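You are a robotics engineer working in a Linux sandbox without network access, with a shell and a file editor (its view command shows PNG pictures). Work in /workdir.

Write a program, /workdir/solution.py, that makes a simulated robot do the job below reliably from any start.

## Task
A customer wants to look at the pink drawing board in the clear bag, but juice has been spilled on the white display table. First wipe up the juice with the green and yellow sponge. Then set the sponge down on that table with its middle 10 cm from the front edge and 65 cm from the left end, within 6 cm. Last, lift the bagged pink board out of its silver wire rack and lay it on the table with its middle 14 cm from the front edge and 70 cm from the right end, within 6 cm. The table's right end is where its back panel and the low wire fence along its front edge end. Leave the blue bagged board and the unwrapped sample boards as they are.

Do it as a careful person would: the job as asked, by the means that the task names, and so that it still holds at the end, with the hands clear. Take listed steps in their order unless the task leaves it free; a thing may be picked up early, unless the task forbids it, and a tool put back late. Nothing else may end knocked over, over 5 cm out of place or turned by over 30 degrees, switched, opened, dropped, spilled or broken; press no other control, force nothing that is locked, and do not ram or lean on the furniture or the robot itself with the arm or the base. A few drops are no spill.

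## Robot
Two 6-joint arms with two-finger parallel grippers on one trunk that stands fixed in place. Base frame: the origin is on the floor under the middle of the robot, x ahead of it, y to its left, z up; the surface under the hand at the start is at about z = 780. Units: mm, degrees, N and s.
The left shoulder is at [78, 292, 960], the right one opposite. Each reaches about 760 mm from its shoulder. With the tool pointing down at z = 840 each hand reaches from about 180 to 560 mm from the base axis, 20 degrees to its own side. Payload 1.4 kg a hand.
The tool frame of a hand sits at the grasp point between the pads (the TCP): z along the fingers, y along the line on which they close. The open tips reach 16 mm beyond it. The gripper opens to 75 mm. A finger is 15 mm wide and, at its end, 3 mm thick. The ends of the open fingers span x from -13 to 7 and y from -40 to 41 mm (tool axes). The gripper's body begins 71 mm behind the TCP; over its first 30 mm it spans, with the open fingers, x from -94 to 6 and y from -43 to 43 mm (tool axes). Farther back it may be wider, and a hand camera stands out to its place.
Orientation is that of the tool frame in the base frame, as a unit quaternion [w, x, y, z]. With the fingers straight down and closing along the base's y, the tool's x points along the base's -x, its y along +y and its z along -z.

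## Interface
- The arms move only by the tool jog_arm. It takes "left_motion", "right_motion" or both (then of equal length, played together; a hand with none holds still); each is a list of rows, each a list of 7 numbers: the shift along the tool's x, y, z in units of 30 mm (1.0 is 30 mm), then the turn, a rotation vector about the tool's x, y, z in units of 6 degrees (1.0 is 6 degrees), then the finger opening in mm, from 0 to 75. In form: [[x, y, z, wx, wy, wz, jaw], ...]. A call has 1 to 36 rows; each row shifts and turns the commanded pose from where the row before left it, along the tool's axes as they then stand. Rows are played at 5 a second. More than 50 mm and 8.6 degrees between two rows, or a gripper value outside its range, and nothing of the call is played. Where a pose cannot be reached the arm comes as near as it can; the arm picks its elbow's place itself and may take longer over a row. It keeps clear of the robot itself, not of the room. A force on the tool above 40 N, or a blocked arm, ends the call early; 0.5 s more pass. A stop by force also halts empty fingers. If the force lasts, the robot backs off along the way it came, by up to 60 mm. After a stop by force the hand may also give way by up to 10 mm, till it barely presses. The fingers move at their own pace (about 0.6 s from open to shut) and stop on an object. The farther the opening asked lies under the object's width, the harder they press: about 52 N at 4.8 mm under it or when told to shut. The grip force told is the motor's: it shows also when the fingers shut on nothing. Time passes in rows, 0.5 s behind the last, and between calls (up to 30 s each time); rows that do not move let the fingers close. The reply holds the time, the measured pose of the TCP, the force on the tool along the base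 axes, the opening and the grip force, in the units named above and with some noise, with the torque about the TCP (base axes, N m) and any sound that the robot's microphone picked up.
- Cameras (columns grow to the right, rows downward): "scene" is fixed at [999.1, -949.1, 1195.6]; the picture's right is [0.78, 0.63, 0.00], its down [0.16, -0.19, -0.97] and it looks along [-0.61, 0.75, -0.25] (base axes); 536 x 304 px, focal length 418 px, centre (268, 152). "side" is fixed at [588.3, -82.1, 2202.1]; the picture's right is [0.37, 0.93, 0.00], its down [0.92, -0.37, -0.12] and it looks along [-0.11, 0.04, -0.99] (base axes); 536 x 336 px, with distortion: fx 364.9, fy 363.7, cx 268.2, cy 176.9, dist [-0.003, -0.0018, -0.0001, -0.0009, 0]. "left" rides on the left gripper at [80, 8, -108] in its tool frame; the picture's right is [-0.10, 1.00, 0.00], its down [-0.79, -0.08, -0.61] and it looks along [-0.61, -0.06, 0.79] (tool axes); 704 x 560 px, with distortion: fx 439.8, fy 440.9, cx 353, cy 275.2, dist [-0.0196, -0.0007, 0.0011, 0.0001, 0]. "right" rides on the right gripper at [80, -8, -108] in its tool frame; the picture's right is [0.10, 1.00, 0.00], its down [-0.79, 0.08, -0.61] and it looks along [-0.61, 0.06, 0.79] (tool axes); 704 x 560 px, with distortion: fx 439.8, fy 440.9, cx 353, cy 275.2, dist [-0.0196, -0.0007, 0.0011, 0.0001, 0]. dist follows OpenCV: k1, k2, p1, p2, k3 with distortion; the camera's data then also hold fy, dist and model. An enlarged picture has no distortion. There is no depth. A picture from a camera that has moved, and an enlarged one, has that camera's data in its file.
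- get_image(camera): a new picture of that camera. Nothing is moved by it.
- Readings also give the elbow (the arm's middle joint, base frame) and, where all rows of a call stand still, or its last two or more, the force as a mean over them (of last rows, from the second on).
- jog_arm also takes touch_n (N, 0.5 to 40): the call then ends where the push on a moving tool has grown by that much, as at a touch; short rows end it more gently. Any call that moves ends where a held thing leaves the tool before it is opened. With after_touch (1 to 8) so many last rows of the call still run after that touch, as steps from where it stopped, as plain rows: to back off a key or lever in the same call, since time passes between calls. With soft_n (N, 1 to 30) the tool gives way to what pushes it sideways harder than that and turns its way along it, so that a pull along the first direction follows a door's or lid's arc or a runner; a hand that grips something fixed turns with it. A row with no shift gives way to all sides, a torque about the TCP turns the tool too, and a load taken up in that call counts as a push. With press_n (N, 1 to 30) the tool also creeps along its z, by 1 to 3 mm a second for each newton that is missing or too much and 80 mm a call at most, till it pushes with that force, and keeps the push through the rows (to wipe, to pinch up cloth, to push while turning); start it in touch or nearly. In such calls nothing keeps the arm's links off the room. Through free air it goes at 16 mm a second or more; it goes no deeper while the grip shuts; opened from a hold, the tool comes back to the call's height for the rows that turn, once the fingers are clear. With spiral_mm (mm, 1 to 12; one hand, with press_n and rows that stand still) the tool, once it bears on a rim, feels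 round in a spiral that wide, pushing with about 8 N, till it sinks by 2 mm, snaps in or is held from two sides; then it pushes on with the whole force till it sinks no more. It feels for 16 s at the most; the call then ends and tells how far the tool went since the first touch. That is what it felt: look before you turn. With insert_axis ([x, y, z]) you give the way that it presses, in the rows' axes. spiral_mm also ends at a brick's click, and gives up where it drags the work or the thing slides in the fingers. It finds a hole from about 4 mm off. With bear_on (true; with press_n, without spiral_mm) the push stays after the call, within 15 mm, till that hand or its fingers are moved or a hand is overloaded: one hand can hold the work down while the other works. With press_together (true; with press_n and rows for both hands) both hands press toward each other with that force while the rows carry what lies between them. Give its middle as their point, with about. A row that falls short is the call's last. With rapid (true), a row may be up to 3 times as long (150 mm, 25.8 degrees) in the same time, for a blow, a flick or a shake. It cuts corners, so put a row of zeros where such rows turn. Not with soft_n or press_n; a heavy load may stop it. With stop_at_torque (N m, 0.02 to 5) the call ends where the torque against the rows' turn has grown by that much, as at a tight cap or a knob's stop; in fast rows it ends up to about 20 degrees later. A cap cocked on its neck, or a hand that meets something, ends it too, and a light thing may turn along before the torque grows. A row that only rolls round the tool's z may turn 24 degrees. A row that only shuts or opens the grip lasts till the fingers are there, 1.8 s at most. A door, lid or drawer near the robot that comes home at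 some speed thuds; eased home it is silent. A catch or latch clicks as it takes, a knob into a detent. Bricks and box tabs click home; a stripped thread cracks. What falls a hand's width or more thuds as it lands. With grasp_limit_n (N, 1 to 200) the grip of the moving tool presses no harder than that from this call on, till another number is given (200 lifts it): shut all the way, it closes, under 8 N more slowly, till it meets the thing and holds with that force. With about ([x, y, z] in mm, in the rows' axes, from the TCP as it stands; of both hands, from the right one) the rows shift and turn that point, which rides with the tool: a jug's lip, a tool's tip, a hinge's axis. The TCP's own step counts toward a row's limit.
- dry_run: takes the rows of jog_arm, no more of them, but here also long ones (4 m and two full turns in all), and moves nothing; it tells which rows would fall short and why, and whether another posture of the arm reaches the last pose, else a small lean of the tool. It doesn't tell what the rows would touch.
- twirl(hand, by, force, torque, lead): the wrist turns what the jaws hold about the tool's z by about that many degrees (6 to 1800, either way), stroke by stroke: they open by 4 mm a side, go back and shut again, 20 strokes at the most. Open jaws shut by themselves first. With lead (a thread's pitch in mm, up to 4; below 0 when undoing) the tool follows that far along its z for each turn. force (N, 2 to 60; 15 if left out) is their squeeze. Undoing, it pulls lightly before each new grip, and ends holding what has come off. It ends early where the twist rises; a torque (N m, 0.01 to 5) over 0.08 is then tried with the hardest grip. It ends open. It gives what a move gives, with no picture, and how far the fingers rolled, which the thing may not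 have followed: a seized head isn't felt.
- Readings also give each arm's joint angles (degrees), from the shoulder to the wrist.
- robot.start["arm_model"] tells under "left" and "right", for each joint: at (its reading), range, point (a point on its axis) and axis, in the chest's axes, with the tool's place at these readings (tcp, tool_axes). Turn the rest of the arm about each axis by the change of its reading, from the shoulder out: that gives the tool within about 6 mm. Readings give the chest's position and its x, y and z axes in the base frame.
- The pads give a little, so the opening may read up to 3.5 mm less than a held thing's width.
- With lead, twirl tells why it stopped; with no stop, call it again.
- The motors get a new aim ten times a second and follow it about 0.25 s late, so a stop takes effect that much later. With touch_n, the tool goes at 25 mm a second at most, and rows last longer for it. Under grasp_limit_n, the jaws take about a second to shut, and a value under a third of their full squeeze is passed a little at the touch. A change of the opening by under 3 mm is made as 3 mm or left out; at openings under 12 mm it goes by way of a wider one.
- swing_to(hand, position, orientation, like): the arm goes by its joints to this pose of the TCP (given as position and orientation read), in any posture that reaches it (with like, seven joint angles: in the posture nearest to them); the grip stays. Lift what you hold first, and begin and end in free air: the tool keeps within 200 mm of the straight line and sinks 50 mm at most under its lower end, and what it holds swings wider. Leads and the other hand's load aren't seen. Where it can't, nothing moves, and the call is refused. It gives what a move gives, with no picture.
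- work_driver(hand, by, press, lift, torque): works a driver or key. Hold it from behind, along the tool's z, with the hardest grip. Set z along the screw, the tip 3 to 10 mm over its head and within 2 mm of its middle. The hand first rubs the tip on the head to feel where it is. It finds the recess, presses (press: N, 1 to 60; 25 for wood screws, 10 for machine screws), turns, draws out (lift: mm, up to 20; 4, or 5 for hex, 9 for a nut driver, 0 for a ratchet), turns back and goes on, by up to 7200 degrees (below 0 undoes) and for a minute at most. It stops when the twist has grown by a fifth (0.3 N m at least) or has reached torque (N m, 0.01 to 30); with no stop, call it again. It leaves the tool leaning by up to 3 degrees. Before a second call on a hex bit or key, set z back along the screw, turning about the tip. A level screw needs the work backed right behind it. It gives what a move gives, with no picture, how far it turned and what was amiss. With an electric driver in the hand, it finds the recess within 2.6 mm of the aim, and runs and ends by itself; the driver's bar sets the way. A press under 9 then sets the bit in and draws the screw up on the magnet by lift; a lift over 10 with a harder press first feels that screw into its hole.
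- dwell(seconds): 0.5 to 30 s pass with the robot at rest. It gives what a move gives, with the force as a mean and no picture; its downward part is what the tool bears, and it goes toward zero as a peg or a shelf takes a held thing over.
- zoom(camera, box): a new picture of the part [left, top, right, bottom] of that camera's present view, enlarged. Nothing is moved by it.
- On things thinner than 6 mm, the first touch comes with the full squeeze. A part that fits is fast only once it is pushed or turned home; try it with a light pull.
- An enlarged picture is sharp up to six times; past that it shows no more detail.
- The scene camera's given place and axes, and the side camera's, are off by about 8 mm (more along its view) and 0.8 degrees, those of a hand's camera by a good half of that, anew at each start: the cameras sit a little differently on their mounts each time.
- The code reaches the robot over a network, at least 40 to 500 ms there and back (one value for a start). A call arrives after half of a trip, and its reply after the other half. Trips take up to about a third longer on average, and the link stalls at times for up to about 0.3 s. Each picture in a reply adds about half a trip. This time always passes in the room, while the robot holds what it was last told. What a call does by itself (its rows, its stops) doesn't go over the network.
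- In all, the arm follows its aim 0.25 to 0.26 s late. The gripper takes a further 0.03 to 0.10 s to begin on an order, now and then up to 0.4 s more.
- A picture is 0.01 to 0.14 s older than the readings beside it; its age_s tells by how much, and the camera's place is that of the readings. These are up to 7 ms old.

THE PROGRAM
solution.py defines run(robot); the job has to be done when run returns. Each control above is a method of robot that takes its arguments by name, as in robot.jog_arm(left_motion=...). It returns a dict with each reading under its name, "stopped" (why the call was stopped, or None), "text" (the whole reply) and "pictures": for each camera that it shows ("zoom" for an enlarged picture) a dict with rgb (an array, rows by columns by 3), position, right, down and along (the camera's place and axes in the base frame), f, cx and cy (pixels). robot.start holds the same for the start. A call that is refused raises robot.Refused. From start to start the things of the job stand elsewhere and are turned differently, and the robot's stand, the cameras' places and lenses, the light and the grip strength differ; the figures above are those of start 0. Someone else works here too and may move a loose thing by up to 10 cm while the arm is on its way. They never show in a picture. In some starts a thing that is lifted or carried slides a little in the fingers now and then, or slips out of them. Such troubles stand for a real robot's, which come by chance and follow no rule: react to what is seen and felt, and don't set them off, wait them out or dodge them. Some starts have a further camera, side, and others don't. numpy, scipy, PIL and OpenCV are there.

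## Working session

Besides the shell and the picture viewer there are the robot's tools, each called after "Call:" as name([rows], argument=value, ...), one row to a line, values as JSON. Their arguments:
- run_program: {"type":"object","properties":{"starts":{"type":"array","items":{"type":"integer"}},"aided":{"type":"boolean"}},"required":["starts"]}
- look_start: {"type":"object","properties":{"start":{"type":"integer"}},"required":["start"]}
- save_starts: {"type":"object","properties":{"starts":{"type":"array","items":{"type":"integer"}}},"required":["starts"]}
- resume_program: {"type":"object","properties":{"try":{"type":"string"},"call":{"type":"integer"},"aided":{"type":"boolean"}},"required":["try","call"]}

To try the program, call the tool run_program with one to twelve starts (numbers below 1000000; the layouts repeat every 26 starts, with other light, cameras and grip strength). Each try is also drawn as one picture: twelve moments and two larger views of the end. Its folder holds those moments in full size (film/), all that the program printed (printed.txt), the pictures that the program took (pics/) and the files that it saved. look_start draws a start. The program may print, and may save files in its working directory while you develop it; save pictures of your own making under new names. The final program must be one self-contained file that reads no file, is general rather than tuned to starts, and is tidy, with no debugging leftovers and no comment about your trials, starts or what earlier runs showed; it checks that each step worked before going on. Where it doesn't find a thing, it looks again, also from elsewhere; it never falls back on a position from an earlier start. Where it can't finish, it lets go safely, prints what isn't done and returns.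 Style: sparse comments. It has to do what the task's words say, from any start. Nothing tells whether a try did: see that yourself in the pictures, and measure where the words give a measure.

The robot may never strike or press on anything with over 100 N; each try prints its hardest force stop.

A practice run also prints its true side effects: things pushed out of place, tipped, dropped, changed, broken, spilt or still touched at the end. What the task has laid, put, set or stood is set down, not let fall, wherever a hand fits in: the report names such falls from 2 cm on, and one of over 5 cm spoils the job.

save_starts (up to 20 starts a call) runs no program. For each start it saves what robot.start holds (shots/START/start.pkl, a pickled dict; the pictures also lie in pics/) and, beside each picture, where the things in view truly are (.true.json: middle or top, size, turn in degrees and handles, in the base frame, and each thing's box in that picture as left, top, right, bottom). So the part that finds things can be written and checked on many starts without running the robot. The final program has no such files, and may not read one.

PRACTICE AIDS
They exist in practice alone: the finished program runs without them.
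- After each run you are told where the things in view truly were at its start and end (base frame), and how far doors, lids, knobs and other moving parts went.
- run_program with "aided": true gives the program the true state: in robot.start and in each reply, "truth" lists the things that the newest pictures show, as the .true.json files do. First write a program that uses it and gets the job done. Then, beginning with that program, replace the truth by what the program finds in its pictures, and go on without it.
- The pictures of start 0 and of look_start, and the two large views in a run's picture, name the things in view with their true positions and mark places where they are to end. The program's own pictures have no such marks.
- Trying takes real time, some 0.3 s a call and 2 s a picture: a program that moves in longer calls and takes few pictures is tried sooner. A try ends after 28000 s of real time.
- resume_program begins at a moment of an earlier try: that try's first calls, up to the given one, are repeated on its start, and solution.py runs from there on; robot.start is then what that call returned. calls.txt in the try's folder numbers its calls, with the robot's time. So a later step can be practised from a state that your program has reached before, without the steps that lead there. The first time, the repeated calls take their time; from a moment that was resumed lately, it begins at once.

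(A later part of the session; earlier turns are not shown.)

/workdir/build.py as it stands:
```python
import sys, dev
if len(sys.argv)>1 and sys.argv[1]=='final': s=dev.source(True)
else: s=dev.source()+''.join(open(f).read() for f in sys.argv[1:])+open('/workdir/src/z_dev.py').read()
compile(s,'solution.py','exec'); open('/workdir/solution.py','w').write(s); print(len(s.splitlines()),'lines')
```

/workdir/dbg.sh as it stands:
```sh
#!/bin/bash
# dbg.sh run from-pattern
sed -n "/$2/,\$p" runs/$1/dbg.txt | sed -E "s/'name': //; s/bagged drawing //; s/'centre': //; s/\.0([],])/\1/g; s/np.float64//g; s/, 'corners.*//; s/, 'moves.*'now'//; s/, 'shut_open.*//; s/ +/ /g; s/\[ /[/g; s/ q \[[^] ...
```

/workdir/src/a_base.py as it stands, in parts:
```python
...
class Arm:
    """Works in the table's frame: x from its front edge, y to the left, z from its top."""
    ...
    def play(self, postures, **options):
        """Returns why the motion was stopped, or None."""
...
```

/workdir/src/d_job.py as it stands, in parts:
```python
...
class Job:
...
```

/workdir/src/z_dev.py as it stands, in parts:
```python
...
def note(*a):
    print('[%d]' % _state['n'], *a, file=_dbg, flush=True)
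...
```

```bash
cd /workdir && python sum.py 018 | sed "s/'//g"; for s in 10 16; do ./dbg.sh 018_start$s "grasp_limit_n.: 200" 130 | grep "right play\|inhand\|slid\|REG\|text"| head -22 | sed -E 's/ err \[[^]]*\]//; s/right play//'; done; grep -n "sponge" runs/018_start11/dbg.txt | sed -E 's/np.float64//g; s/array//g' | cut -c1-170 | tail -14
```

```text
8 cost [71.1, 110.6, 169.1] stand [0. 0.] enderr [ 7. 25.] sponge [5. 0.] board [-6. 34.] 92.0 slips 0 regrasps 0 wet [0] inhand [89, 89, 87, 83, 85, 89] rot [-11.6] [] leant [] drag [488, 486, 485] stops 0
10 cost [29.4, 20.3] stand [0. 0.] enderr [ 1. 15.] sponge [ 5. -3.] board [-7. 33.] 90.0 slips 0 regrasps 0 wet [0] inhand [102, 102, 104, 102, 102, 105] rot [-5.4] [] leant [] drag [490, 488, 485] stops 0
11 cost [19.1, 20.8, 48.9] stand [ 0. 50.] enderr [1. 2.] sponge [18. 23.] board [-8. 14.] 90.0 slips 0 regrasps 0 wet [0] inhand [103, 103, 103, 103, 100, 99] rot [-1.2] [] leant [] drag [485, 480, 477] stops 0
16 cost [44.3, 30.3] stand [ 50. -50.] enderr [2. 3.] sponge [3. 0.] board [-6. 18.] 90.0 slips 0 regrasps 0 wet [0] inhand [91, 91, 93, 89, 86, 83] rot [-8.9] [] leant [] drag [539, 535, 535] stops 0
[79]  3 {'grasp_limit_n': 200} p [-31.3 -427.1 213. ] F [-0.6 -1.7 2.6] w 35.4 
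[81] inhand [5.5 0.2 102.4] w 35.4 [418, -422, 908] -90.0 128 [782, 1034]
[82]  5 p [-25.2 -416.5 250.3] F [-1.5 -0.1 -8.1] w 35.4 
[84] inhand [4.4 -0.1 102.4] w 35.4 [420, -411, 943] -92.0 126 [808, 1078]
[84] slid 0.1
[85]  7 p [-20.4 -393. 354.4] F [0.4 0.6 -4.1] w 35.4 
[87] inhand [3.2 0.9 104.2] w 35.4 [428, -388, 1049] -91.0 129 [923, 1175]
[87] slid 3.5
[88]  5 p [-40. -375. 410.4] F [2.8 -0.8 1.8] w 35.4 
[90] inhand [4.5 2.7 102.6] w 35.4 [426, -369, 1124] -92.0 143 [1016, 1232]
[90] slid 3.5
[91]  19 p [11.1 -206. 462.7] F [-1.1 -1.9 -9.1] w 35.4 
[92] inhand [17.5 3.4 102.4] w 35.4 [475, -204, 1174] -1.0 92 [902, 1446]
[93]  21 p [-13.1 49.1 201.6] F [-0.2 -3.8 -3.6] w 35.4 
[94] inhand [18. 2.6 105. ] w 35.4 [477, 31, 935] 88.0 25 [839, 1030]
[97]  7 p [-3. 50.2 117.6] F [-0.9 1. -1.9] w 35.4 
[98]  6 p [-3.7 54.5 86.9] F [-0.9 -0.8 1.5] w 35.4 
[99]  3 {'grasp_limit_n': 4} p [-4.4 54.9 86.2] F [-0.4 -0.6 1.3] w 35.5 
[100]  10 p [-17.1 49.1 32.3] F [-1.5 0.4 4.1] w 49.0 
[102]  3 p [-18.7 52.3 24.2] F [-0.4 -0. 1.7] w 75.0 
[103]  2 p [-19.4 48.6 12.7] F [-1.4 -0.4 2.9] w 75.0 
[105]  15 p [-83.6 43.9 71.2] F [-0.1 0. -2.7] w 75.0 
[79]  3 {'grasp_limit_n': 200} p [-34.3 -479.2 206.4] F [-0.5 -0.8 1.9] w 35.3 
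[81] inhand [-4.4 1.8 91.3] w 35.3 [468, -472, 908] -90.0 128 [782, 1033]
[82]  6 p [-29.4 -470. 244.9] F [-0.1 -0.4 -8.5] w 35.3 
[84] inhand [-3.6 0.4 91.9] w 35.3 [468, -461, 943] -91.0 126 [809, 1078]
[84] slid 0.0
[85]  7 p [-22.6 -446.1 352.3] F [-3.6 3.2 -10.6] w 35.3 
[87] inhand [-4. 2.6 93. ] w 35.3 [479, -438, 1051] -91.0 129 [923, 1179]
[87] slid 3.2
[88]  5 p [-41.1 -429.5 408.1] F [4.3 -3.5 2.6] w 35.3 
[90] inhand [-0.5 5.9 89.7] w 35.3 [479, -421, 1125] -92.0 144 [1017, 1234]
[90] slid 6.4
[91]  19 p [-50.2 -203.4 473.2] F [-1.3 -1.2 -13. ] w 35.3 
[92] inhand [1.7 3.5 86.1] w 35.3 [471, -204, 1193] -5.0 94 [921, 1464]
[93]  21 p [-13.8 -14.5 200.8] F [-0.3 -1.1 -2.3] w 35.3 
[94] inhand [22. -6.1 83.6] w 35.3 [525, -43, 936] 85.0 27 [829, 1043]
[97]  7 p [-2.7 -13. 118.8] F [-0.9 -0.1 0.1] w 35.3 
[98]  6 p [-4.1 -8.8 87.4] F [0.1 0.2 1.5] w 35.3 
[99]  3 {'grasp_limit_n': 4} p [-4.1 -9.7 86.1] F [0.5 1.4 0.3] w 35.3 
[100]  10 p [-12.3 -10.1 42.9] F [-1.1 -0.4 2.6] w 47.1 
[102]  3 p [-17.1 -10.2 24.8] F [-0.6 0.2 1.6] w 74.9 
[103]  2 p [-19.8 -12.7 12.2] F [-1.1 -1.6 2.9] w 74.9 
[104]  1 p [-20.1 -11.8 12.2] F [-1.4 -0.3 2.5] w 74.9 
43:[56] sponge [((1.3), ([ 42.3, 475.8,  16. ]), 28, 60.0)]
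45:[58] sponge [((1.7), ([ 41.2, 476.2,  16. ]), 29, 60.0)]
46:[58]    truth {'name': 'sponge', 'centre': [438.0, 474.0, 796.0], 'corners': [[492.0, 469.0, 783.0], [463.0, 522.0, 797.0], [384.0, 479.0, 809.0], [413.0, 426.0, 783.0
49:[61] sponge [((1.4), ([ 41. , 476.6,  16. ]), 28, 60.0)]
50:[61]    truth {'name': 'sponge', 'centre': [438.0, 474.0, 796.0], 'corners': [[492.0, 469.0, 783.0], [463.0, 522.0, 797.0], [384.0, 479.0, 809.0], [413.0, 426.0, 783.0
71:[82] sponge [((1.1), ([117. , 521.5,  16. ]), 3, 60.0), ((1.1), ([117. , 521.5,  16. ]), -177, 60.0)]
72:[82]    truth {'name': 'sponge', 'centre': [513.0, 523.0, 796.0], 'corners': [[560.0, 496.0, 783.0], [555.0, 556.0, 809.0], [466.0, 549.0, 797.0], [471.0, 489.0, 809.0
138:[139] sponge [((1.2), ([116.1, 522. ,  16. ]), 3, 60.0)]
139:[139]    truth {'name': 'sponge', 'centre': [513.0, 523.0, 796.0], 'corners': [[560.0, 496.0, 783.0], [555.0, 556.0, 809.0], [466.0, 549.0, 797.0], [471.0, 489.0, 809
```

```bash
cd /workdir && cat > exp/slide.py <<'E'


_move = Arm.move
_n = {'k': 0}
def _test_move(self, *goals, **k):
    _move(self, *goals, **k)
    if self.side == 'right' and self.least_width == 20:
        _n['k'] += 1
        if _n['k'] == 1:
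            self.jaw = 38; self.play([self.aim] * 2); self.jaw = 0; self.play([self.aim] * 3)
            note('FORCED')
Arm.move = _test_move
Job.wipe = Job.set_sponge_down = lambda self: None
E
python build.py exp/slide.py
```

```text
1017 lines
```

Call:
run_program(starts=[10,16,8], aided=true)

```text
start 10: the program ran to its end; ended at 176 s after 105 calls; force stops 0; side effects: board front on the floor; board front was dropped, not set down; sponge was laid on the spill, not wiped over it; picture: runs/019_start10/film.png
truly, at the start (base frame, mm): sponge middle [489.0, 256.0, 796.0]; display table front top [535.0, 400.0, 780.0], turned -90.0 degrees; bagged drawing board middle [418.0, -422.0, 908.0], turned -90.0 degrees
truly, at the end (base frame, mm): sponge middle [489.0, 256.0, 796.0]; display table front top [535.0, 400.0, 780.0], turned -90.0 degrees; bagged drawing board middle [227.0, -606.0, 132.0], turned -90.0 degrees
truly, parts that move: header card turns from 0 (shut) to 90 (open) degrees: 14.2 at the start, -35 to 21.8 on the way, -27.6 at the end; eraser slider slides from 0 (shut) to 250 (open) mm: 0 at the start, 0 to 0 on the way, 0 at the end
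Not done: lay the board on the table, check the sponge's place (the bagged board was not found in its rack).

start 16: the program ran to its end; ended at 171 s after 99 calls; force stops 0; side effects: sponge was laid on the spill, not wiped over it; picture: runs/019_start16/film.png
truly, at the start (base frame, mm): sponge middle [545.0, 333.0, 796.0]; display table front top [585.0, 350.0, 780.0], turned -90.0 degrees; bagged drawing board middle [468.0, -472.0, 908.0], turned -90.0 degrees
truly, at the end (base frame, mm): sponge middle [545.0, 333.0, 796.0]; display table front top [585.0, 350.0, 780.0], turned -90.0 degrees; bagged drawing board middle [567.0, -11.0, 807.0], turned 98.0 degrees
truly, parts that move: header card turns from 0 (shut) to 90 (open) degrees: 14.2 at the start, -90 to 14.2 on the way, -88 at the end; eraser slider slides from 0 (shut) to 250 (open) mm: 0 at the start, 0 to 0 on the way, 0 at the end

start 8: the program ran to its end; ended at 167 s after 118 calls; force stops 0; side effects: sponge was laid on the spill, not wiped over it; picture: runs/019_start8/film.png
truly, at the start (base frame, mm): sponge middle [442.0, 285.0, 796.0]; display table front top [535.0, 400.0, 780.0], turned -90.0 degrees; bagged drawing board middle [418.0, -422.0, 908.0], turned -90.0 degrees
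truly, at the end (base frame, mm): sponge middle [443.0, 284.0, 797.0]; display table front top [535.0, 400.0, 780.0], turned -90.0 degrees; bagged drawing board middle [528.0, 52.0, 813.0], turned 93.0 degrees
truly, parts that move: header card turns from 0 (shut) to 90 (open) degrees: 14.2 at the start, -84.5 to 16 on the way, 12.4 at the end; eraser slider slides from 0 (shut) to 250 (open) mm: 0 at the start, 0 to 0 on the way, 0 at the end
```

```bash
cd /workdir && ls && cat build.py && cat exp/slide.py && cat src/d_job.py
```

```text
build.py
calib0.py
calib1.py
dbg.sh
dev.py
exp
kin.py
lib0.py
pics
plan1.py
plan2.py
runs
shots
solution.py
src
start0
sum.py
tips0.py
tools.py
view
import sys, dev
if len(sys.argv)>1 and sys.argv[1]=='final': s=dev.source(True)
else: s=dev.source()+''.join(open(f).read() for f in sys.argv[1:])+open('/workdir/src/z_dev.py').read()
compile(s,'solution.py','exec'); open('/workdir/solution.py','w').write(s); print(len(s.splitlines()),'lines')


_move = Arm.move
_n = {'k': 0}
def _test_move(self, *goals, **k):
    _move(self, *goals, **k)
    if self.side == 'right' and self.least_width == 20:
        _n['k'] += 1
        if _n['k'] == 1:
            self.jaw = 38; self.play([self.aim] * 2); self.jaw = 0; self.play([self.aim] * 3)
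            note('FORCED')
Arm.move = _test_move
Job.wipe = Job.set_sponge_down = lambda self: None


# ---------------------------------------------------------------- the job

PARK = {"left": (-60, 0, 90, 70, 90, 0), "right": (0, -25, 80, 80, 90, 0)}
SURVEY = {
    "left": [(-60, 30, 50, 70, 90, -10), (-40, 20, 65, 75, 110, -10), (-35, 15, 85, 75, 75, -65),
             (50, 0, 100, 60, 115, -95), (25, 25, 75, 75, 100, 55), (10, 20, 85, 75, 100, -15),
             (0, -10, 90, 80, 90, 0)],
    "right": [(-35, -15, 80, 80, 60, 110), (-25, 0, 55, 82, 90, 0), (25, -30, 75, 75, 75, -100),
              (45, 30, 60, 70, 110, -75), (55, 5, 95, 45, 110, -95), (45, -15, 85, 82, 90, 0),
              (55, 0, 85, 82, 90, 55), (45, 10, 100, 50, 75, 95), (20, 0, 75, 80, 65, 30)],
}
OVER_TABLE = [(0, -15, 97, 80, 90, 0), (25, -15, 92, 80, 90, 0), (-20, -15, 97, 80, 90, 0)]
OVER_SPILL = [(45, -15, 85, 82, 90, 0)]
OVER_RACK = [(-35, -15, 80, 80, 60, 110), (35, -10, 85, 80, 135, -110)]
OVER_BOARD = [(45, -10, 60, 80, 115, -110), (20, -10, 65, 80, 100, -110)]
TURNING_OVER = (20, -12, 70, 50, 105, 10)
LAYING = (60, 30, 95, 0, 140, -55)

FACE_UP = axes([0, -1, 0], [-1, 0, 0], [0, 0, -1])
EDGE_ON = axes([1, 0, 0], [0, 0, 1], [0, -1, 0])
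SPONGE_LEAN = 30
GRASP_DEPTH = 45
HANDLE = shift(-8, BOARD[1] / 2 - GRASP_DEPTH) @ EDGE_ON
OVERHANG = 19
# these aims lead the hand, which sags under the load
LIFT = [((22, 10, 70), 5), ((25, 35, 170), 8), ((0, 55, 235), 24)]
WITHDRAWAL = [(20, 5, 4), (40, 14, 12), (55, 28, 21), (62, 70, 28)]


def leaning(heading, lean):
    """The tool leaning outward from straight down, with its camera on the near side."""
    return turn(z=heading) @ turn(y=-lean) @ DOWN


def racked(lean):
    """A board that leans towards the robot, handle up."""
    return turn(y=-lean) @ axes([0, 1, 0], [0, 0, 1], [1, 0, 0])


def lying(x, y, tilt=0.0):
    """A board face up, with its handle side raised about its far edge."""
    return shift(x + BOARD[1] / 2, y) @ turn(y=tilt) @ shift(-BOARD[1] / 2, 0, BOARD[2] / 2) @ FACE_UP


def poking(x, y, z):
    """The shut fingers with their tips at a point, one above the other."""
    return shift(x, y, z) @ turn(z=25) @ turn(y=50) @ FACE_UP @ EDGE_ON @ shift(z=-16)


def pivoted(pose, angle):
    """The pose pitched down about its own point."""
    return shift(*pose[:3, 3]) @ turn(y=angle) @ shift(*-pose[:3, 3]) @ pose


def heading_of(pose):
    return np.degrees(np.arctan2(pose[1, 0], pose[0, 0]))


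def first(results, missing):
    for result in results:
        if result is not None:
            return result
    raise Trouble(missing + " was not found")


def raise_hand(arm):
    arm.jaw = OPEN
    place = shift(*arm.pose[:3, 3])
    if place[2, 3] < 170:
        arm.move(shift(35, 0, 60) @ place @ leaning(0, 15), shift(0, 0, 220) @ place @ leaning(0, 45))
    arm.swing(np.r_[arm.joints[0], PARK[arm.side][1:]])
    arm.swing(PARK[arm.side])


def survey(arm, way, depths):
    """Calibrates the arm on the table's front edge and returns the y of the table's end on its side."""
    postures, views = SURVEY[arm.side], []
    for view in arm.looks(postures):
        views.append(view)
        if len(views) % len(postures) == 0 and calibrate(arm, views):
            outward = views[0::len(postures)] + views[1::len(postures)]
            ends = np.sort([end for end in (table_end(view, way, depths) for view in outward) if end is not None])
            note(arm.side, 'ends', ends)  #DBG
            if len(ends) > 1 and np.diff(ends).min() < 25:
                return ends[np.diff(ends).argmin():][:2].mean()
    raise Trouble("the table's front edge and %s end were not found" % arm.side)


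class Job:
    def __init__(self, robot):
        self.left, self.right = Arm(robot, "left"), Arm(robot, "right")
        self.sponge_depth = None

    def measure_table(self):
        raise_hand(self.right)
        raise_hand(self.left)
        self.board_goal = np.array([140.0, survey(self.right, -1, (400, 740)) + 700])
        self.right.swing(PARK["right"])
        self.sponge_goal = np.array([100.0, survey(self.left, 1, (45, 200)) - 650])
        note('goals', self.sponge_goal, self.board_goal)  #DBG

    # ------------------------------------------------------------ sponge

    def look_for_sponge(self):
        return first(map(find_sponge, self.left.looks(OVER_TABLE)), "the sponge")

    def sponge_grasp(self, pose, height):
        """The grasp across the sponge that suits the wrist best, and the posture over it."""
        options = []
        for heading, roll in product((heading_of(pose), heading_of(pose) + 180), (0, 10, -10, 20, -20)):
            grasp = shift(*pose[:2, 3], height - 9 + abs(roll) / 3) @ leaning(heading, SPONGE_LEAN) @ turn(x=roll)
            low, room = self.left.posture(grasp, np.array([0, 45, 65, 70, 90, 0.0]))
            high, more_room = self.left.posture(grasp @ shift(z=-110), low)
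            options.append((min(room, more_room, 5) - abs(roll) / 8 - abs(low[5]) / 100, grasp, high))
        merit, grasp, high = max(options, key=lambda option: option[0])
        if merit < -2:
            raise Trouble("the sponge is out of reach")
        return grasp, high

    def reach_sponge(self, sponge):
        """Brings the open fingers round the sponge; False if it is no longer where it was seen."""
        arm = self.left
        grasp, hover = self.sponge_grasp(*sponge[::2])
        arm.swing(hover)
        for back in (45, 0):
            sponge = find_sponge(arm.look())
            told('sponge')  #DBG
            if sponge is None:
                break
            seen, grasp = grasp, self.sponge_grasp(*sponge[::2])[0]
            change = np.abs(difference(seen, grasp))
            if change[:3].max() > 25 or change[3:].max() > 20:
                break
            arm.move(grasp @ shift(z=-back), step=15)
            if back == 0:
                self.sponge_depth = grasp[2, 3]
                return True
            arm.settle(arm.target)
        arm.sag = np.zeros(6)
        arm.swing(hover)
        return False

    def pick_up_sponge(self):
        arm = self.left
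        for _ in range(6):
            if self.reach_sponge(self.look_for_sponge()):
                arm.grip(0, least_width=8, grasp_limit_n=12)
                arm.grip(0, least_width=8)
                arm.sag = np.zeros(6)
                arm.move(shift(max(60 - arm.target[0, 3], 0), 0, 30) @ arm.target, step=15)
                return
        raise Trouble("the sponge could not be picked up")

    def release_sponge(self):
        arm = self.left
        arm.grip(OPEN)
        arm.move(shift(z=90) @ arm.target)
        self.sponge_depth = None

    def with_sponge(self, action):
        """Does something with the sponge in hand, picking it up again if it slips."""
        for _ in range(6):
            try:
                if self.sponge_depth is None:
                    self.pick_up_sponge()
                return action()
            except Slipped:
                note('SLIPPED sponge')  #DBG
                self.release_sponge()
        raise Trouble("the sponge keeps slipping")

    def sponge_at(self, x, y, lift):
        return shift(x, y, self.sponge_depth + lift) @ leaning(-10, SPONGE_LEAN)

    def strokes(self, wet):
        low, high = wet.min(0), wet.max(0)
        lanes = np.linspace(low[0] + 5, high[0] - 25, int((high[0] - low[0]) / 25) + 2)
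        for x in np.clip(lanes, 50, 215):
            self.left.move(self.sponge_at(x, high[1] + 50, 30))
            self.left.move(self.sponge_at(x, high[1] + 50, -20), self.sponge_at(x, low[1] - 35, -20),
                           self.sponge_at(x, low[1] - 35, 30), step=15)
        self.left.move(self.sponge_at(*self.sponge_goal, 30))

    def juice_left(self, wet):
        """The points that are still wet in and round a patch."""
        xs = np.arange(max(wet[:, 0].min() - 50, 5), min(wet[:, 0].max() + 50, 280), 2.0)
        ys = np.arange(wet[:, 1].min() - 90, wet[:, 1].max() + 60, 2.0)
        for view in self.right.looks(OVER_SPILL):
            left_over, clear = juice(view, xs, ys, 0.08)
            note('wet', left_over.sum() * 4, clear.mean())  #DBG
            if clear.mean() > 0.9:
                self.right.swing(PARK["right"])
                return grid(xs, ys)[left_over]
        raise Trouble("the wiped patch could not be seen")

    def wipe(self):
        spill = wet = first(map(find_spill, self.left.looks(OVER_TABLE)), "the spill")
        note('spill', wet.min(0), wet.max(0))  #DBG
        for _ in range(4):
            self.with_sponge(lambda: self.strokes(wet))
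            wet = self.juice_left(spill)
            if len(wet) < 25:
                return
        raise Trouble("some juice is left")

    def set_sponge_down(self):
        for _ in range(5):
            if self.sponge_depth is None and np.linalg.norm(self.look_for_sponge()[0][:2, 3] - self.sponge_goal) < 30:
                told('sponge')  #DBG
                return
            self.with_sponge(lambda: self.left.move(*(self.sponge_at(*self.sponge_goal, z) for z in (30, -2)), step=12))
            self.release_sponge()
        raise Trouble("the sponge does not stay in its place")

    # ------------------------------------------------------------ board

    def look_in_rack(self):
        guesses = [shift(x, y) @ racked(lean) @ shift(0, BOARD[1] / 2, BOARD[2] / 2)
                   for x in range(40, 240, 15) for y in range(-620, -200, 20) for lean in range(15, 55, 10)]
        for view in self.right.looks(OVER_RACK):
            pose = find_board([view], guesses, [30, 30, 30, 10, 10, 10])
            told('bagged drawing board', 'three-hoop board rack')  #DBG
            if pose is not None:
                return view, pose
        raise Trouble("the bagged board was not found in its rack")

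    def reach_board(self):
        """Brings the open fingers round the board's handle; None if it is no longer where it was seen."""
        arm = self.right
        overview, board = self.look_in_rack()
        hover, room = arm.posture(board @ HANDLE @ shift(z=-GRASP_DEPTH - 103), np.array([-45, -15, 100, 65, 65, 50.0]))
        if room < 1:
            raise Trouble("the board is out of reach")
        arm.swing(hover)
        for back in (GRASP_DEPTH + 43, 0):
            board = find_board([overview, arm.look()], [board], [15, 15, 15, 5, 5, 5])
            told('bagged drawing board')  #DBG
            if board is None:
                break
            arm.move(board @ HANDLE @ shift(z=-back), step=15)
            if back == 0:
                return board
            arm.settle(arm.target)
        arm.sag = np.zeros(6)
        arm.swing(hover)
        return None

    def lift_board(self):
        """Lifts the board clear of the rack; if it slides in the fingers, stands it back and takes it deeper."""
        arm = self.right
        grasp = first((self.reach_board() for _ in range(4)), "a steady hold on the board") @ HANDLE
        for _ in range(4):
            arm.grip(0, least_width=20, grasp_limit_n=200)
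            arm.sag, arm.trail = np.zeros(6), [arm.aim]
            way, width = [grasp], edge_width(arm.look())
            inhand(arm)  #DBG
            for step, lean in LIFT:
                way.append(shift(*step) @ pivoted(grasp, -lean))
                arm.move(way[-1], step=15)
                slid = (-arm.eye[2, 3] - GRASP_DEPTH) * (width / edge_width(arm.look()) - 1)
                inhand(arm); note('slid', round(slid, 1))  #DBG
                if slid > 12:
                    break
            else:
                return
            note('REGRASP')  #DBG
            arm.move(*(pose @ shift(z=-min(0.7 * slid, 40)) for pose in way[-2::-1]), step=12)
            inhand(arm)  #DBG
            arm.grip(50)
            inhand(arm)  #DBG
            arm.move(grasp, step=8)
        raise Trouble("the board keeps sliding in the fingers")

    def look_for_board(self, guesses, rounds=3):
        fits = (find_board([view], guesses, [20, 20, 8, 3, 3, 10]) for view in self.left.looks(OVER_BOARD, rounds))
        return next((pose for pose in fits if pose is not None), None)

    def hold_on_board(self):
        """The tool's pose on the board, which may have slid or swivelled on the way."""
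        tool = self.right.pose
        board = self.look_for_board([tool @ nudge([u, 0, v, 0, angle, 0]) @ inverse(HANDLE)
                                     for u in range(-90, 91, 15) for v in (0, 20, 40) for angle in range(-40, 41, 10)])
        told('bagged drawing board')  #DBG
        if board is None:
            return HANDLE
        held = inverse(board) @ tool
        note('held', difference(HANDLE, held))  #DBG
        return shift(*held[:2, 3]) @ turn(z=heading_of(held)) @ EDGE_ON

    def lower_board(self):
        """Lays the board beside the fence, with its handle over the front edge to leave room for the lower finger."""
        arm, y = self.right, self.board_goal[1] + 22
        arm.swing(TURNING_OVER, step=25, angle=5)
        inhand(arm)  #DBG
        hover = shift(-10, 0, 130) @ lying(HANDLE[1, 3] - OVERHANG, y, 20) @ HANDLE
        arm.swing(arm.posture(hover, np.array(LAYING, float))[0], step=25, angle=5)
        inhand(arm)  #DBG
        held = self.hold_on_board()
        x = held[1, 3] - OVERHANG
        arm.move(shift(z=30) @ lying(x, y, 20) @ held, step=15)
        arm.move(lying(x, y, 16) @ held, step=8)
        # a slack grip lets the board pivot flat between the fingers
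        arm.grip(0, grasp_limit_n=4)
        arm.move(*(pivoted(lying(x, y, tilt) @ held, slack) for tilt, slack in ((10, 9), (5, 17), (0, 25))), step=8)
        self.left.look(); told('bagged drawing board')  #DBG
        arm.grip(OPEN)
        flat = shift(z=-4) @ arm.target
        arm.settle(flat, tries=2)
        self.left.look(); told('bagged drawing board')  #DBG
        arm.move(*(shift(-back, 0, up) @ pivoted(flat, pitch) for back, up, pitch in WITHDRAWAL), step=8, angle=4)
        arm.sag = np.zeros(6)

    def board_on_table(self):
        board = self.look_for_board([lying(x, self.board_goal[1] + y) @ turn(z=yaw) for x in range(35, 200, 15)
                                     for y in range(-100, 150, 15) for yaw in range(-30, 31, 10)])
        told('bagged drawing board')  #DBG
        return board

    def slide_board_in(self, board):
        """Pushes the board in by its edge, on a line through its centre of weight."""
        arm, depth = self.right, self.board_goal[0] - 10
        slope = np.clip((self.board_goal[1] - board[1, 3]) / max(depth - board[0, 3], 1), -0.35, 0.35)
        offset = np.clip(HANDLE[0, 3] + slope * BOARD[1] / 2 - 5 * (heading_of(board) + 90), -75, 75)
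        tip = apply(board, [offset, BOARD[1] / 2, 0])[:2]
        arm.grip(0, grasp_limit_n=20)
        arm.move(poking(*tip - [20, 0], 62), poking(*tip - [20, 0], 20), step=15)
        arm.settle(arm.target)
        for _ in range(4):
            if board is None or board[0, 3] > depth - 5:
                break
            tip += (depth - board[0, 3]) * np.array([1, 1.6 * slope])
            arm.move(poking(*tip, 20), step=6)
            board = self.board_on_table()
        arm.sag = np.zeros(6)
        arm.move(poking(*tip - [35, 0], 37))

    def clear_right_hand(self):
        arm = self.right
        arm.jaw, arm.least_width = arm.width, -OPEN
        if arm.pose[2, 3] < 170:
            arm.move(shift(z=180 - arm.pose[2, 3]) @ arm.pose)
        elif arm.pose[2, 3] < 320:
            arm.move(arm.pose @ shift(z=-60))
        arm.jaw = OPEN
        arm.swing(TURNING_OVER)

    def lay_board(self):
        self.left.swing(OVER_BOARD[0])
        for _ in range(3):
            try:
                self.lift_board()
                self.lower_board()
            except Slipped:
                note('SLIPPED board')  #DBG
                self.clear_right_hand()
            board = self.board_on_table()
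            if board is not None:
                self.slide_board_in(board)
                break
        self.clear_right_hand()
        board = self.board_on_table()
        if board is None or np.linalg.norm(board[:2, 3] - self.board_goal) > 50:
            raise Trouble("the board is not seen in its place")

    # ------------------------------------------------------------ giving up

    def let_go(self):
        """Puts down what is still held: the sponge on the table, the board back in its rack."""
        if self.sponge_depth is not None:
            x, y = self.left.pose[:2, 3]
            self.left.least_width = -OPEN
            self.left.move(self.sponge_at(np.clip(x, 50, 140), y, 0), step=12)
            self.release_sponge()
        arm = self.right
        if arm.width > arm.least_width > 0:
            arm.play(arm.trail[::-1])
            arm.grip(OPEN)
        self.clear_right_hand()


def run(robot):
    job = Job(robot)
    steps = [("find the table's edges", job.measure_table), ("wipe up the juice", job.wipe),
             ("set the sponge down", job.set_sponge_down), ("lay the board on the table", job.lay_board),
             ("check the sponge's place", job.set_sponge_down)]
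    for number, (_, step) in enumerate(steps):
        try:
            step()
        except (Trouble, robot.Refused) as trouble:
            note(traceback.format_exc())  #DBG
            print("Not done: %s (%s)." % (", ".join(name for name, _ in steps[number:]), trouble))
            try:
                job.let_go()
            except (Trouble, robot.Refused) as trouble:
                print("The hands are not clear (%s)." % trouble)
            return
```

```bash
cd /workdir && cat src/a_base.py src/z_dev.py; cat dbg.sh; ls runs | tail -20
```

```text
"""Wipe up the juice, put the sponge away, and lay the bagged board on the display table."""
from itertools import product

import cv2
import numpy as np
from scipy import ndimage
from scipy.optimize import least_squares
from scipy.spatial.transform import Rotation

TABLE_HEIGHT = 780.0
HOLE_PITCH = 25.0
HOLE_INSET = 29.0
SPONGE = (90.0, 60.0, 32.0)
BOARD = (458.0, 291.0, 36.0)
BOARD_OUTLINE = [(125, 142), (191, 91), (209, 57), (225, -15), (216, -79), (203, -104), (168, -139)]
BOARD_SHELL = 27.0
OPEN = 75.0
JOINTS = [0, 1, 3, 4, 5, 6]
FINGERTIPS = np.array([[4.5, -40.2, 16.0], [4.5, 40.2, 16.0]])


class Trouble(Exception):
    pass


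class Slipped(Trouble):
    pass


# ---------------------------------------------------------------- geometry

def shift(x=0.0, y=0.0, z=0.0):
    pose = np.eye(4)
    pose[:3, 3] = x, y, z
    return pose


def turn(x=0.0, y=0.0, z=0.0):
    pose = np.eye(4)
    pose[:3, :3] = cv2.Rodrigues(np.radians([x, y, z]))[0]
    return pose


def nudge(change):
    return shift(*change[:3]) @ turn(*change[3:])


def axes(x, y, z, origin=(0, 0, 0)):
    return np.vstack([np.column_stack([x, y, z, origin]), [0, 0, 0, 1]]).astype(float)


def inverse(pose):
    return np.linalg.inv(pose)


def apply(pose, points):
    return np.asarray(points, float) @ pose[:3, :3].T + pose[:3, 3]


def difference(a, b):
    """The shift and the turn from pose a to pose b, in a's axes."""
    step = inverse(a) @ b
    return np.r_[step[:3, 3], Rotation.from_matrix(step[:3, :3]).as_rotvec(degrees=True)]


def between(a, b, step, angle):
    change = difference(a, b)
    count = int(max(np.linalg.norm(change[:3]) / step, np.linalg.norm(change[3:]) / angle)) + 1
    return [a @ nudge(change * (k + 1) / count) for k in range(count)]


DOWN = turn(y=180)


# ---------------------------------------------------------------- cameras

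def camera_pose(picture):
    return axes(picture["right"], picture["down"], picture["along"], picture["position"])


class View:
    """A picture of a hand's camera; its place follows the arm's calibration."""

    def __init__(self, arm, picture):
        self.arm, self.rgb = arm, picture["rgb"]
        self.joints = arm.solve(camera_pose(picture) @ inverse(arm.eye), arm.joints)[0]
        self.focal = np.array([picture["f"], picture.get("fy", picture["f"])])
        self.centre = np.array([picture["cx"], picture["cy"]]) - 0.5
        self.dist = np.array(picture.get("dist", np.zeros(5)), float)
        self.size = np.array(self.rgb.shape[1::-1])

    @property
    def pose(self):
        return self.arm.true(self.joints) @ self.arm.eye @ nudge(self.arm.mount)

    def project(self, points, pose=None):
        local = apply(inverse(self.pose if pose is None else pose), points)
        flat = np.clip(local[..., :2] / np.maximum(local[..., 2:], 1e-3), -20, 20)
        x, y = flat[..., 0], flat[..., 1]
        k1, k2, p1, p2, k3 = self.dist
        r = np.minimum(x * x + y * y, 1.5)
        bend = np.stack([2 * p1 * x * y + p2 * (r + 2 * x * x), p1 * (r + 2 * y * y) + 2 * p2 * x * y], -1)
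        return self.centre + self.focal * (flat * (1 + r * (k1 + r * (k2 + r * k3)))[..., None] + bend)

    def on_level(self, pixels, height=0.0):
        flat = ((np.asarray(pixels, float) - self.centre) / self.focal).reshape(-1, 1, 2)
        flat = cv2.undistortPoints(flat, np.eye(3), self.dist).reshape(-1, 2)
        pose = self.pose
        rays = np.c_[flat, np.ones(len(flat))] @ pose[:3, :3].T
        return pose[:3, 3] + rays * ((height - pose[2, 3]) / np.minimum(rays[:, 2:], -1e-3))

    def depths(self, height):
        """For each pixel, the x at which its ray meets a level."""
        pixels = grid(*(np.arange(2, size, 4) for size in self.size))[..., :2].transpose(1, 0, 2)
        coarse = self.on_level(pixels, height)[:, 0].reshape(pixels.shape[:2])
        return cv2.resize(coarse, tuple(self.size.tolist()))

    def sample(self, image, points):
        """The image's values at points in space, and which of the points are in clear sight."""
        pixels = self.project(points).astype(np.float32)
        clear = cv2.remap((~self.arm.hidden).astype(np.uint8), pixels, None, cv2.INTER_NEAREST) > 0
        return cv2.remap(image, pixels, None, cv2.INTER_LINEAR), clear


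def grid(xs, ys, height=0.0):
    return np.stack(np.meshgrid(xs, ys, [height], indexing="ij"), -1)[:, :, 0].astype(float)


# ---------------------------------------------------------------- arms

class Arm:
    """Works in the table's frame: x from its front edge, y to the left, z from its top."""

    def __init__(self, robot, side):
        self.robot, self.side = robot, side
        model, chest = robot.start["arm_model"][side], np.array(robot.start["chest position"])
        self.zero = np.array(model["at"])[JOINTS]
        self.limits = np.array(model["range"])[JOINTS]
        self.twists = []
        for point, axis in zip(np.array(model["point"])[JOINTS] + chest, np.array(model["axis"])[JOINTS]):
            twist = np.zeros((4, 4))
            twist[:3, :3] = np.cross(np.eye(3), axis / np.linalg.norm(axis))
            twist[:3, 3] = -twist[:3, :3] @ point
            self.twists.append(twist)
        self.home = shift(*(model["tcp"] + chest))
        self.home[:3, :3] = Rotation.from_matrix(np.transpose(model["tool_axes"])).as_matrix()
        self.bias, self.mount, self.sag = np.zeros((3, 6))
        self.origin = np.array([0.0, 0.0, TABLE_HEIGHT])
        self.read(robot.start)
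        self.aim, self.jaw, self.least_width = self.joints, min(self.width, OPEN), -OPEN
        self.trail = []
        self.eye = inverse(self.reading) @ camera_pose(robot.start["pictures"][side])

    def forward(self, joints, with_twists=False):
        pose, twists = np.eye(4), []
        for twist, angle in zip(self.twists, np.radians(joints - self.zero)):
            if with_twists:
                twists.append(pose @ twist @ inverse(pose))
            pose = pose @ (np.eye(4) + np.sin(angle) * twist + (1 - np.cos(angle)) * twist @ twist)
        return (pose @ self.home, twists) if with_twists else pose @ self.home

    def true(self, joints):
        return shift(*-self.origin) @ self.forward(joints + self.bias)

    def solve(self, goal, seed):
        """Joint angles for a pose, and whether they reach it."""
        joints = np.array(seed, float)
        for _ in range(30):
            pose, twists = self.forward(joints, True)
            error = np.r_[goal[:3, 3] - pose[:3, 3], 300 * cv2.Rodrigues(goal[:3, :3] @ pose[:3, :3].T)[0].ravel()]
            if np.linalg.norm(error) < 0.05:
                return joints, True
            slope = np.array([np.r_[t[:3] @ pose[:, 3], 300 * t[[2, 0, 1], [1, 2, 0]]] for t in twists])
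            change = np.degrees(np.linalg.solve(slope @ slope.T + 25 * np.eye(6), slope @ error))
            joints += change / max(1, np.abs(change).max() / 15)
        return joints, False

    def room(self, joints):
        return np.minimum(joints - self.limits[:, 0], self.limits[:, 1] - joints).min()

    def posture(self, goal, seed=None):
        """The command for a true pose, and the degrees left to the nearest joint limit."""
        joints, reached = self.solve(shift(*self.origin) @ goal, (self.aim if seed is None else seed) + self.bias - self.sag)
        joints = joints - self.bias + self.sag
        return joints, self.room(joints) if reached else -99.0

    def read(self, reply):
        w, x, y, z = reply[self.side + "_orientation"]
        self.reading = shift(*reply[self.side + "_position"])
        self.reading[:3, :3] = Rotation.from_quat([x, y, z, w]).as_matrix()
        self.joints = np.array(reply[self.side + "_joint angles"])[JOINTS]
        self.width = reply[self.side + "_width"]
        self.force = np.array(reply.get(self.side + "_mean force", reply[self.side + "_ft_force"]))

    @property
    def pose(self):
        return self.true(self.joints)

    @property
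    def target(self):
        return self.true(self.aim - self.sag)

    def play(self, postures, **options):
        """Returns why the motion was stopped, or None."""
        for first in range(0, len(postures), 36):
            part = postures[first:first + 36]
            poses = [self.forward(joints) for joints in [self.aim] + part]
            rows = [(difference(a, b) / [30, 30, 30, 6, 6, 6]).tolist() + [float(self.jaw)]
                    for a, b in zip(poses, poses[1:])]
            reply = self.robot.jog_arm(**{self.side + "_motion": rows}, **options)
            self.read(reply)
            self.aim = part[-1]
            stopped = reply["stopped"] or ("out of reach" if "out of reach" in reply["text"] else None)
            note(self.side, 'play', len(rows), options, 'p', self.pose[:3, 3], 'err', difference(self.target, self.pose), 'q', self.joints, 'F', self.force, 'w', self.width, stopped or '')  #DBG
            if stopped:
                self.aim = self.joints + self.sag
                return stopped
            self.trail += part
        return None

    def plan(self, goals, step, angle):
        postures, last = [self.aim], self.target
        for goal in goals:
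            for pose in between(last, goal, step, angle):
                joints, room = self.posture(pose, postures[-1])
                if room < min(0.5, self.room(self.aim) - 1):
                    note('unreachable', pose[:3, 3], joints, room)  #DBG
                    raise Trouble("a pose is out of the %s arm's reach" % self.side)
                postures.append(joints)
            last = goal
        return postures[1:]

    def move(self, *goals, step=30, angle=6, **options):
        self.expect_free(self.play(self.plan(goals, step, angle), **options))

    def swing(self, joints, step=42, angle=7.5):
        way = np.linspace(self.aim, joints, 201)
        postures, last = [], self.forward(self.aim)
        for here, ahead in zip(way, way[1:]):
            change = difference(last, self.forward(ahead))
            if np.linalg.norm(change[:3]) > step or np.linalg.norm(change[3:]) > angle:
                postures.append(here)
                last = self.forward(here)
        self.expect_free(self.play(postures + [way[-1]]))

    def settle(self, goal, tolerance=2.0, tries=3):
        """Takes up the joints' sag, in free air."""
        for _ in range(tries):
            error = difference(goal, self.pose)
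            if np.linalg.norm(error[:3]) < tolerance and np.linalg.norm(error[3:]) < tolerance:
                return
            self.sag = self.aim - self.joints
            self.move(goal, step=10, angle=3)

    def grip(self, opening, least_width=-OPEN, **options):
        self.jaw, self.least_width = opening, least_width
        self.play([self.aim] * 3, **options)

    def expect_free(self, stopped):
        if self.width < self.least_width or "left the tool" in (stopped or ""):
            raise Slipped("the %s hand lost what it held" % self.side)
        if stopped:
            raise Trouble("the %s arm was stopped: %s" % (self.side, stopped))

    def look(self):
        return View(self, self.robot.get_image(camera=self.side)["pictures"][self.side])

    def looks(self, postures, rounds=3):
        """Views from the given postures, then from others beside them."""
        for aside in (0, 8, -8)[:rounds]:
            for joints in postures:
                self.swing(np.add(joints, [aside, -abs(aside) / 2, 0, 0, 0, 0]))
                yield self.look()


import pickle, traceback, time as _time
np.set_printoptions(precision=1, suppress=True, linewidth=250)
_dbg = open('dbg.txt', 'w'); _log = []; _state = {'n': 0}
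def note(*a):
    print('[%d]' % _state['n'], *a, file=_dbg, flush=True)
def keep(tag, *a):
    _log.append((tag, *a))
def told(*names):
    for t in _state.get('truth', []):
        if t['name'] in names:
            note('   truth', {k: v for k, v in t.items() if k not in ('box', 'size')})
def inhand(arm):
    arm.look()
    for t in _state.get('truth', []):
        if t['name'] == 'bagged drawing board':
            note('   inhand', apply(inverse(arm.reading), t['centre']), 'w', arm.width, t['centre'], t.get('yaw'), t.get('tilt'), t.get('foot_top_z'))
def true_of(name):
    return [t for t in _state['all'].values() if t['name'] == name][0]
class Recorder:
    def __init__(s, robot):
        s._r = robot; s.start = robot.start; s.Refused = robot.Refused
        _state['all'] = {t['name']: t for t in robot.start.get('truth', [])}
        _log.append(('start', robot.start))
    def __getattr__(s, name):
        def call(**k):
            r = getattr(s._r, name)(**k); _state['n'] += 1
            if r.get('pictures') and 'truth' in r:
                _state['truth'] = r['truth']; _state['all'].update({t['name']: t for t in r['truth']})
            extra = [l for l in r['text'].split('\n') if name == 'jog_arm' and not l.startswith(('left_', 'right_', 'clock', 'chest')) and 'joints allow' not in l]
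            if extra: note('   text', extra)
            _log.append((name, k, r, _state['n']))
            return r
        return call
_run = run
def run(robot):
    try:
        _run(Recorder(robot))
    except Exception:
        note(traceback.format_exc()); print(traceback.format_exc()[-600:])
    finally:
        note('cpu', _time.process_time())
        pickle.dump(_log, open('log.pkl', 'wb'))
#!/bin/bash
# dbg.sh run from-pattern
sed -n "/$2/,\$p" runs/$1/dbg.txt | sed -E "s/'name': //; s/bagged drawing //; s/'centre': //; s/\.0([],])/\1/g; s/np.float64//g; s/, 'corners.*//; s/, 'moves.*'now'//; s/, 'shut_open.*//; s/ +/ /g; s/\[ /[/g; s/ q \[[^]]*\]//; s/ \{\}//" | cut -c1-${3:-150}
016_start8
017_start1
017_start10
017_start11
017_start12
017_start15
017_start16
017_start17
017_start18
017_start19
017_start3
017_start7
017_start8
018_start10
018_start11
018_start16
018_start8
019_start10
019_start16
019_start8
```

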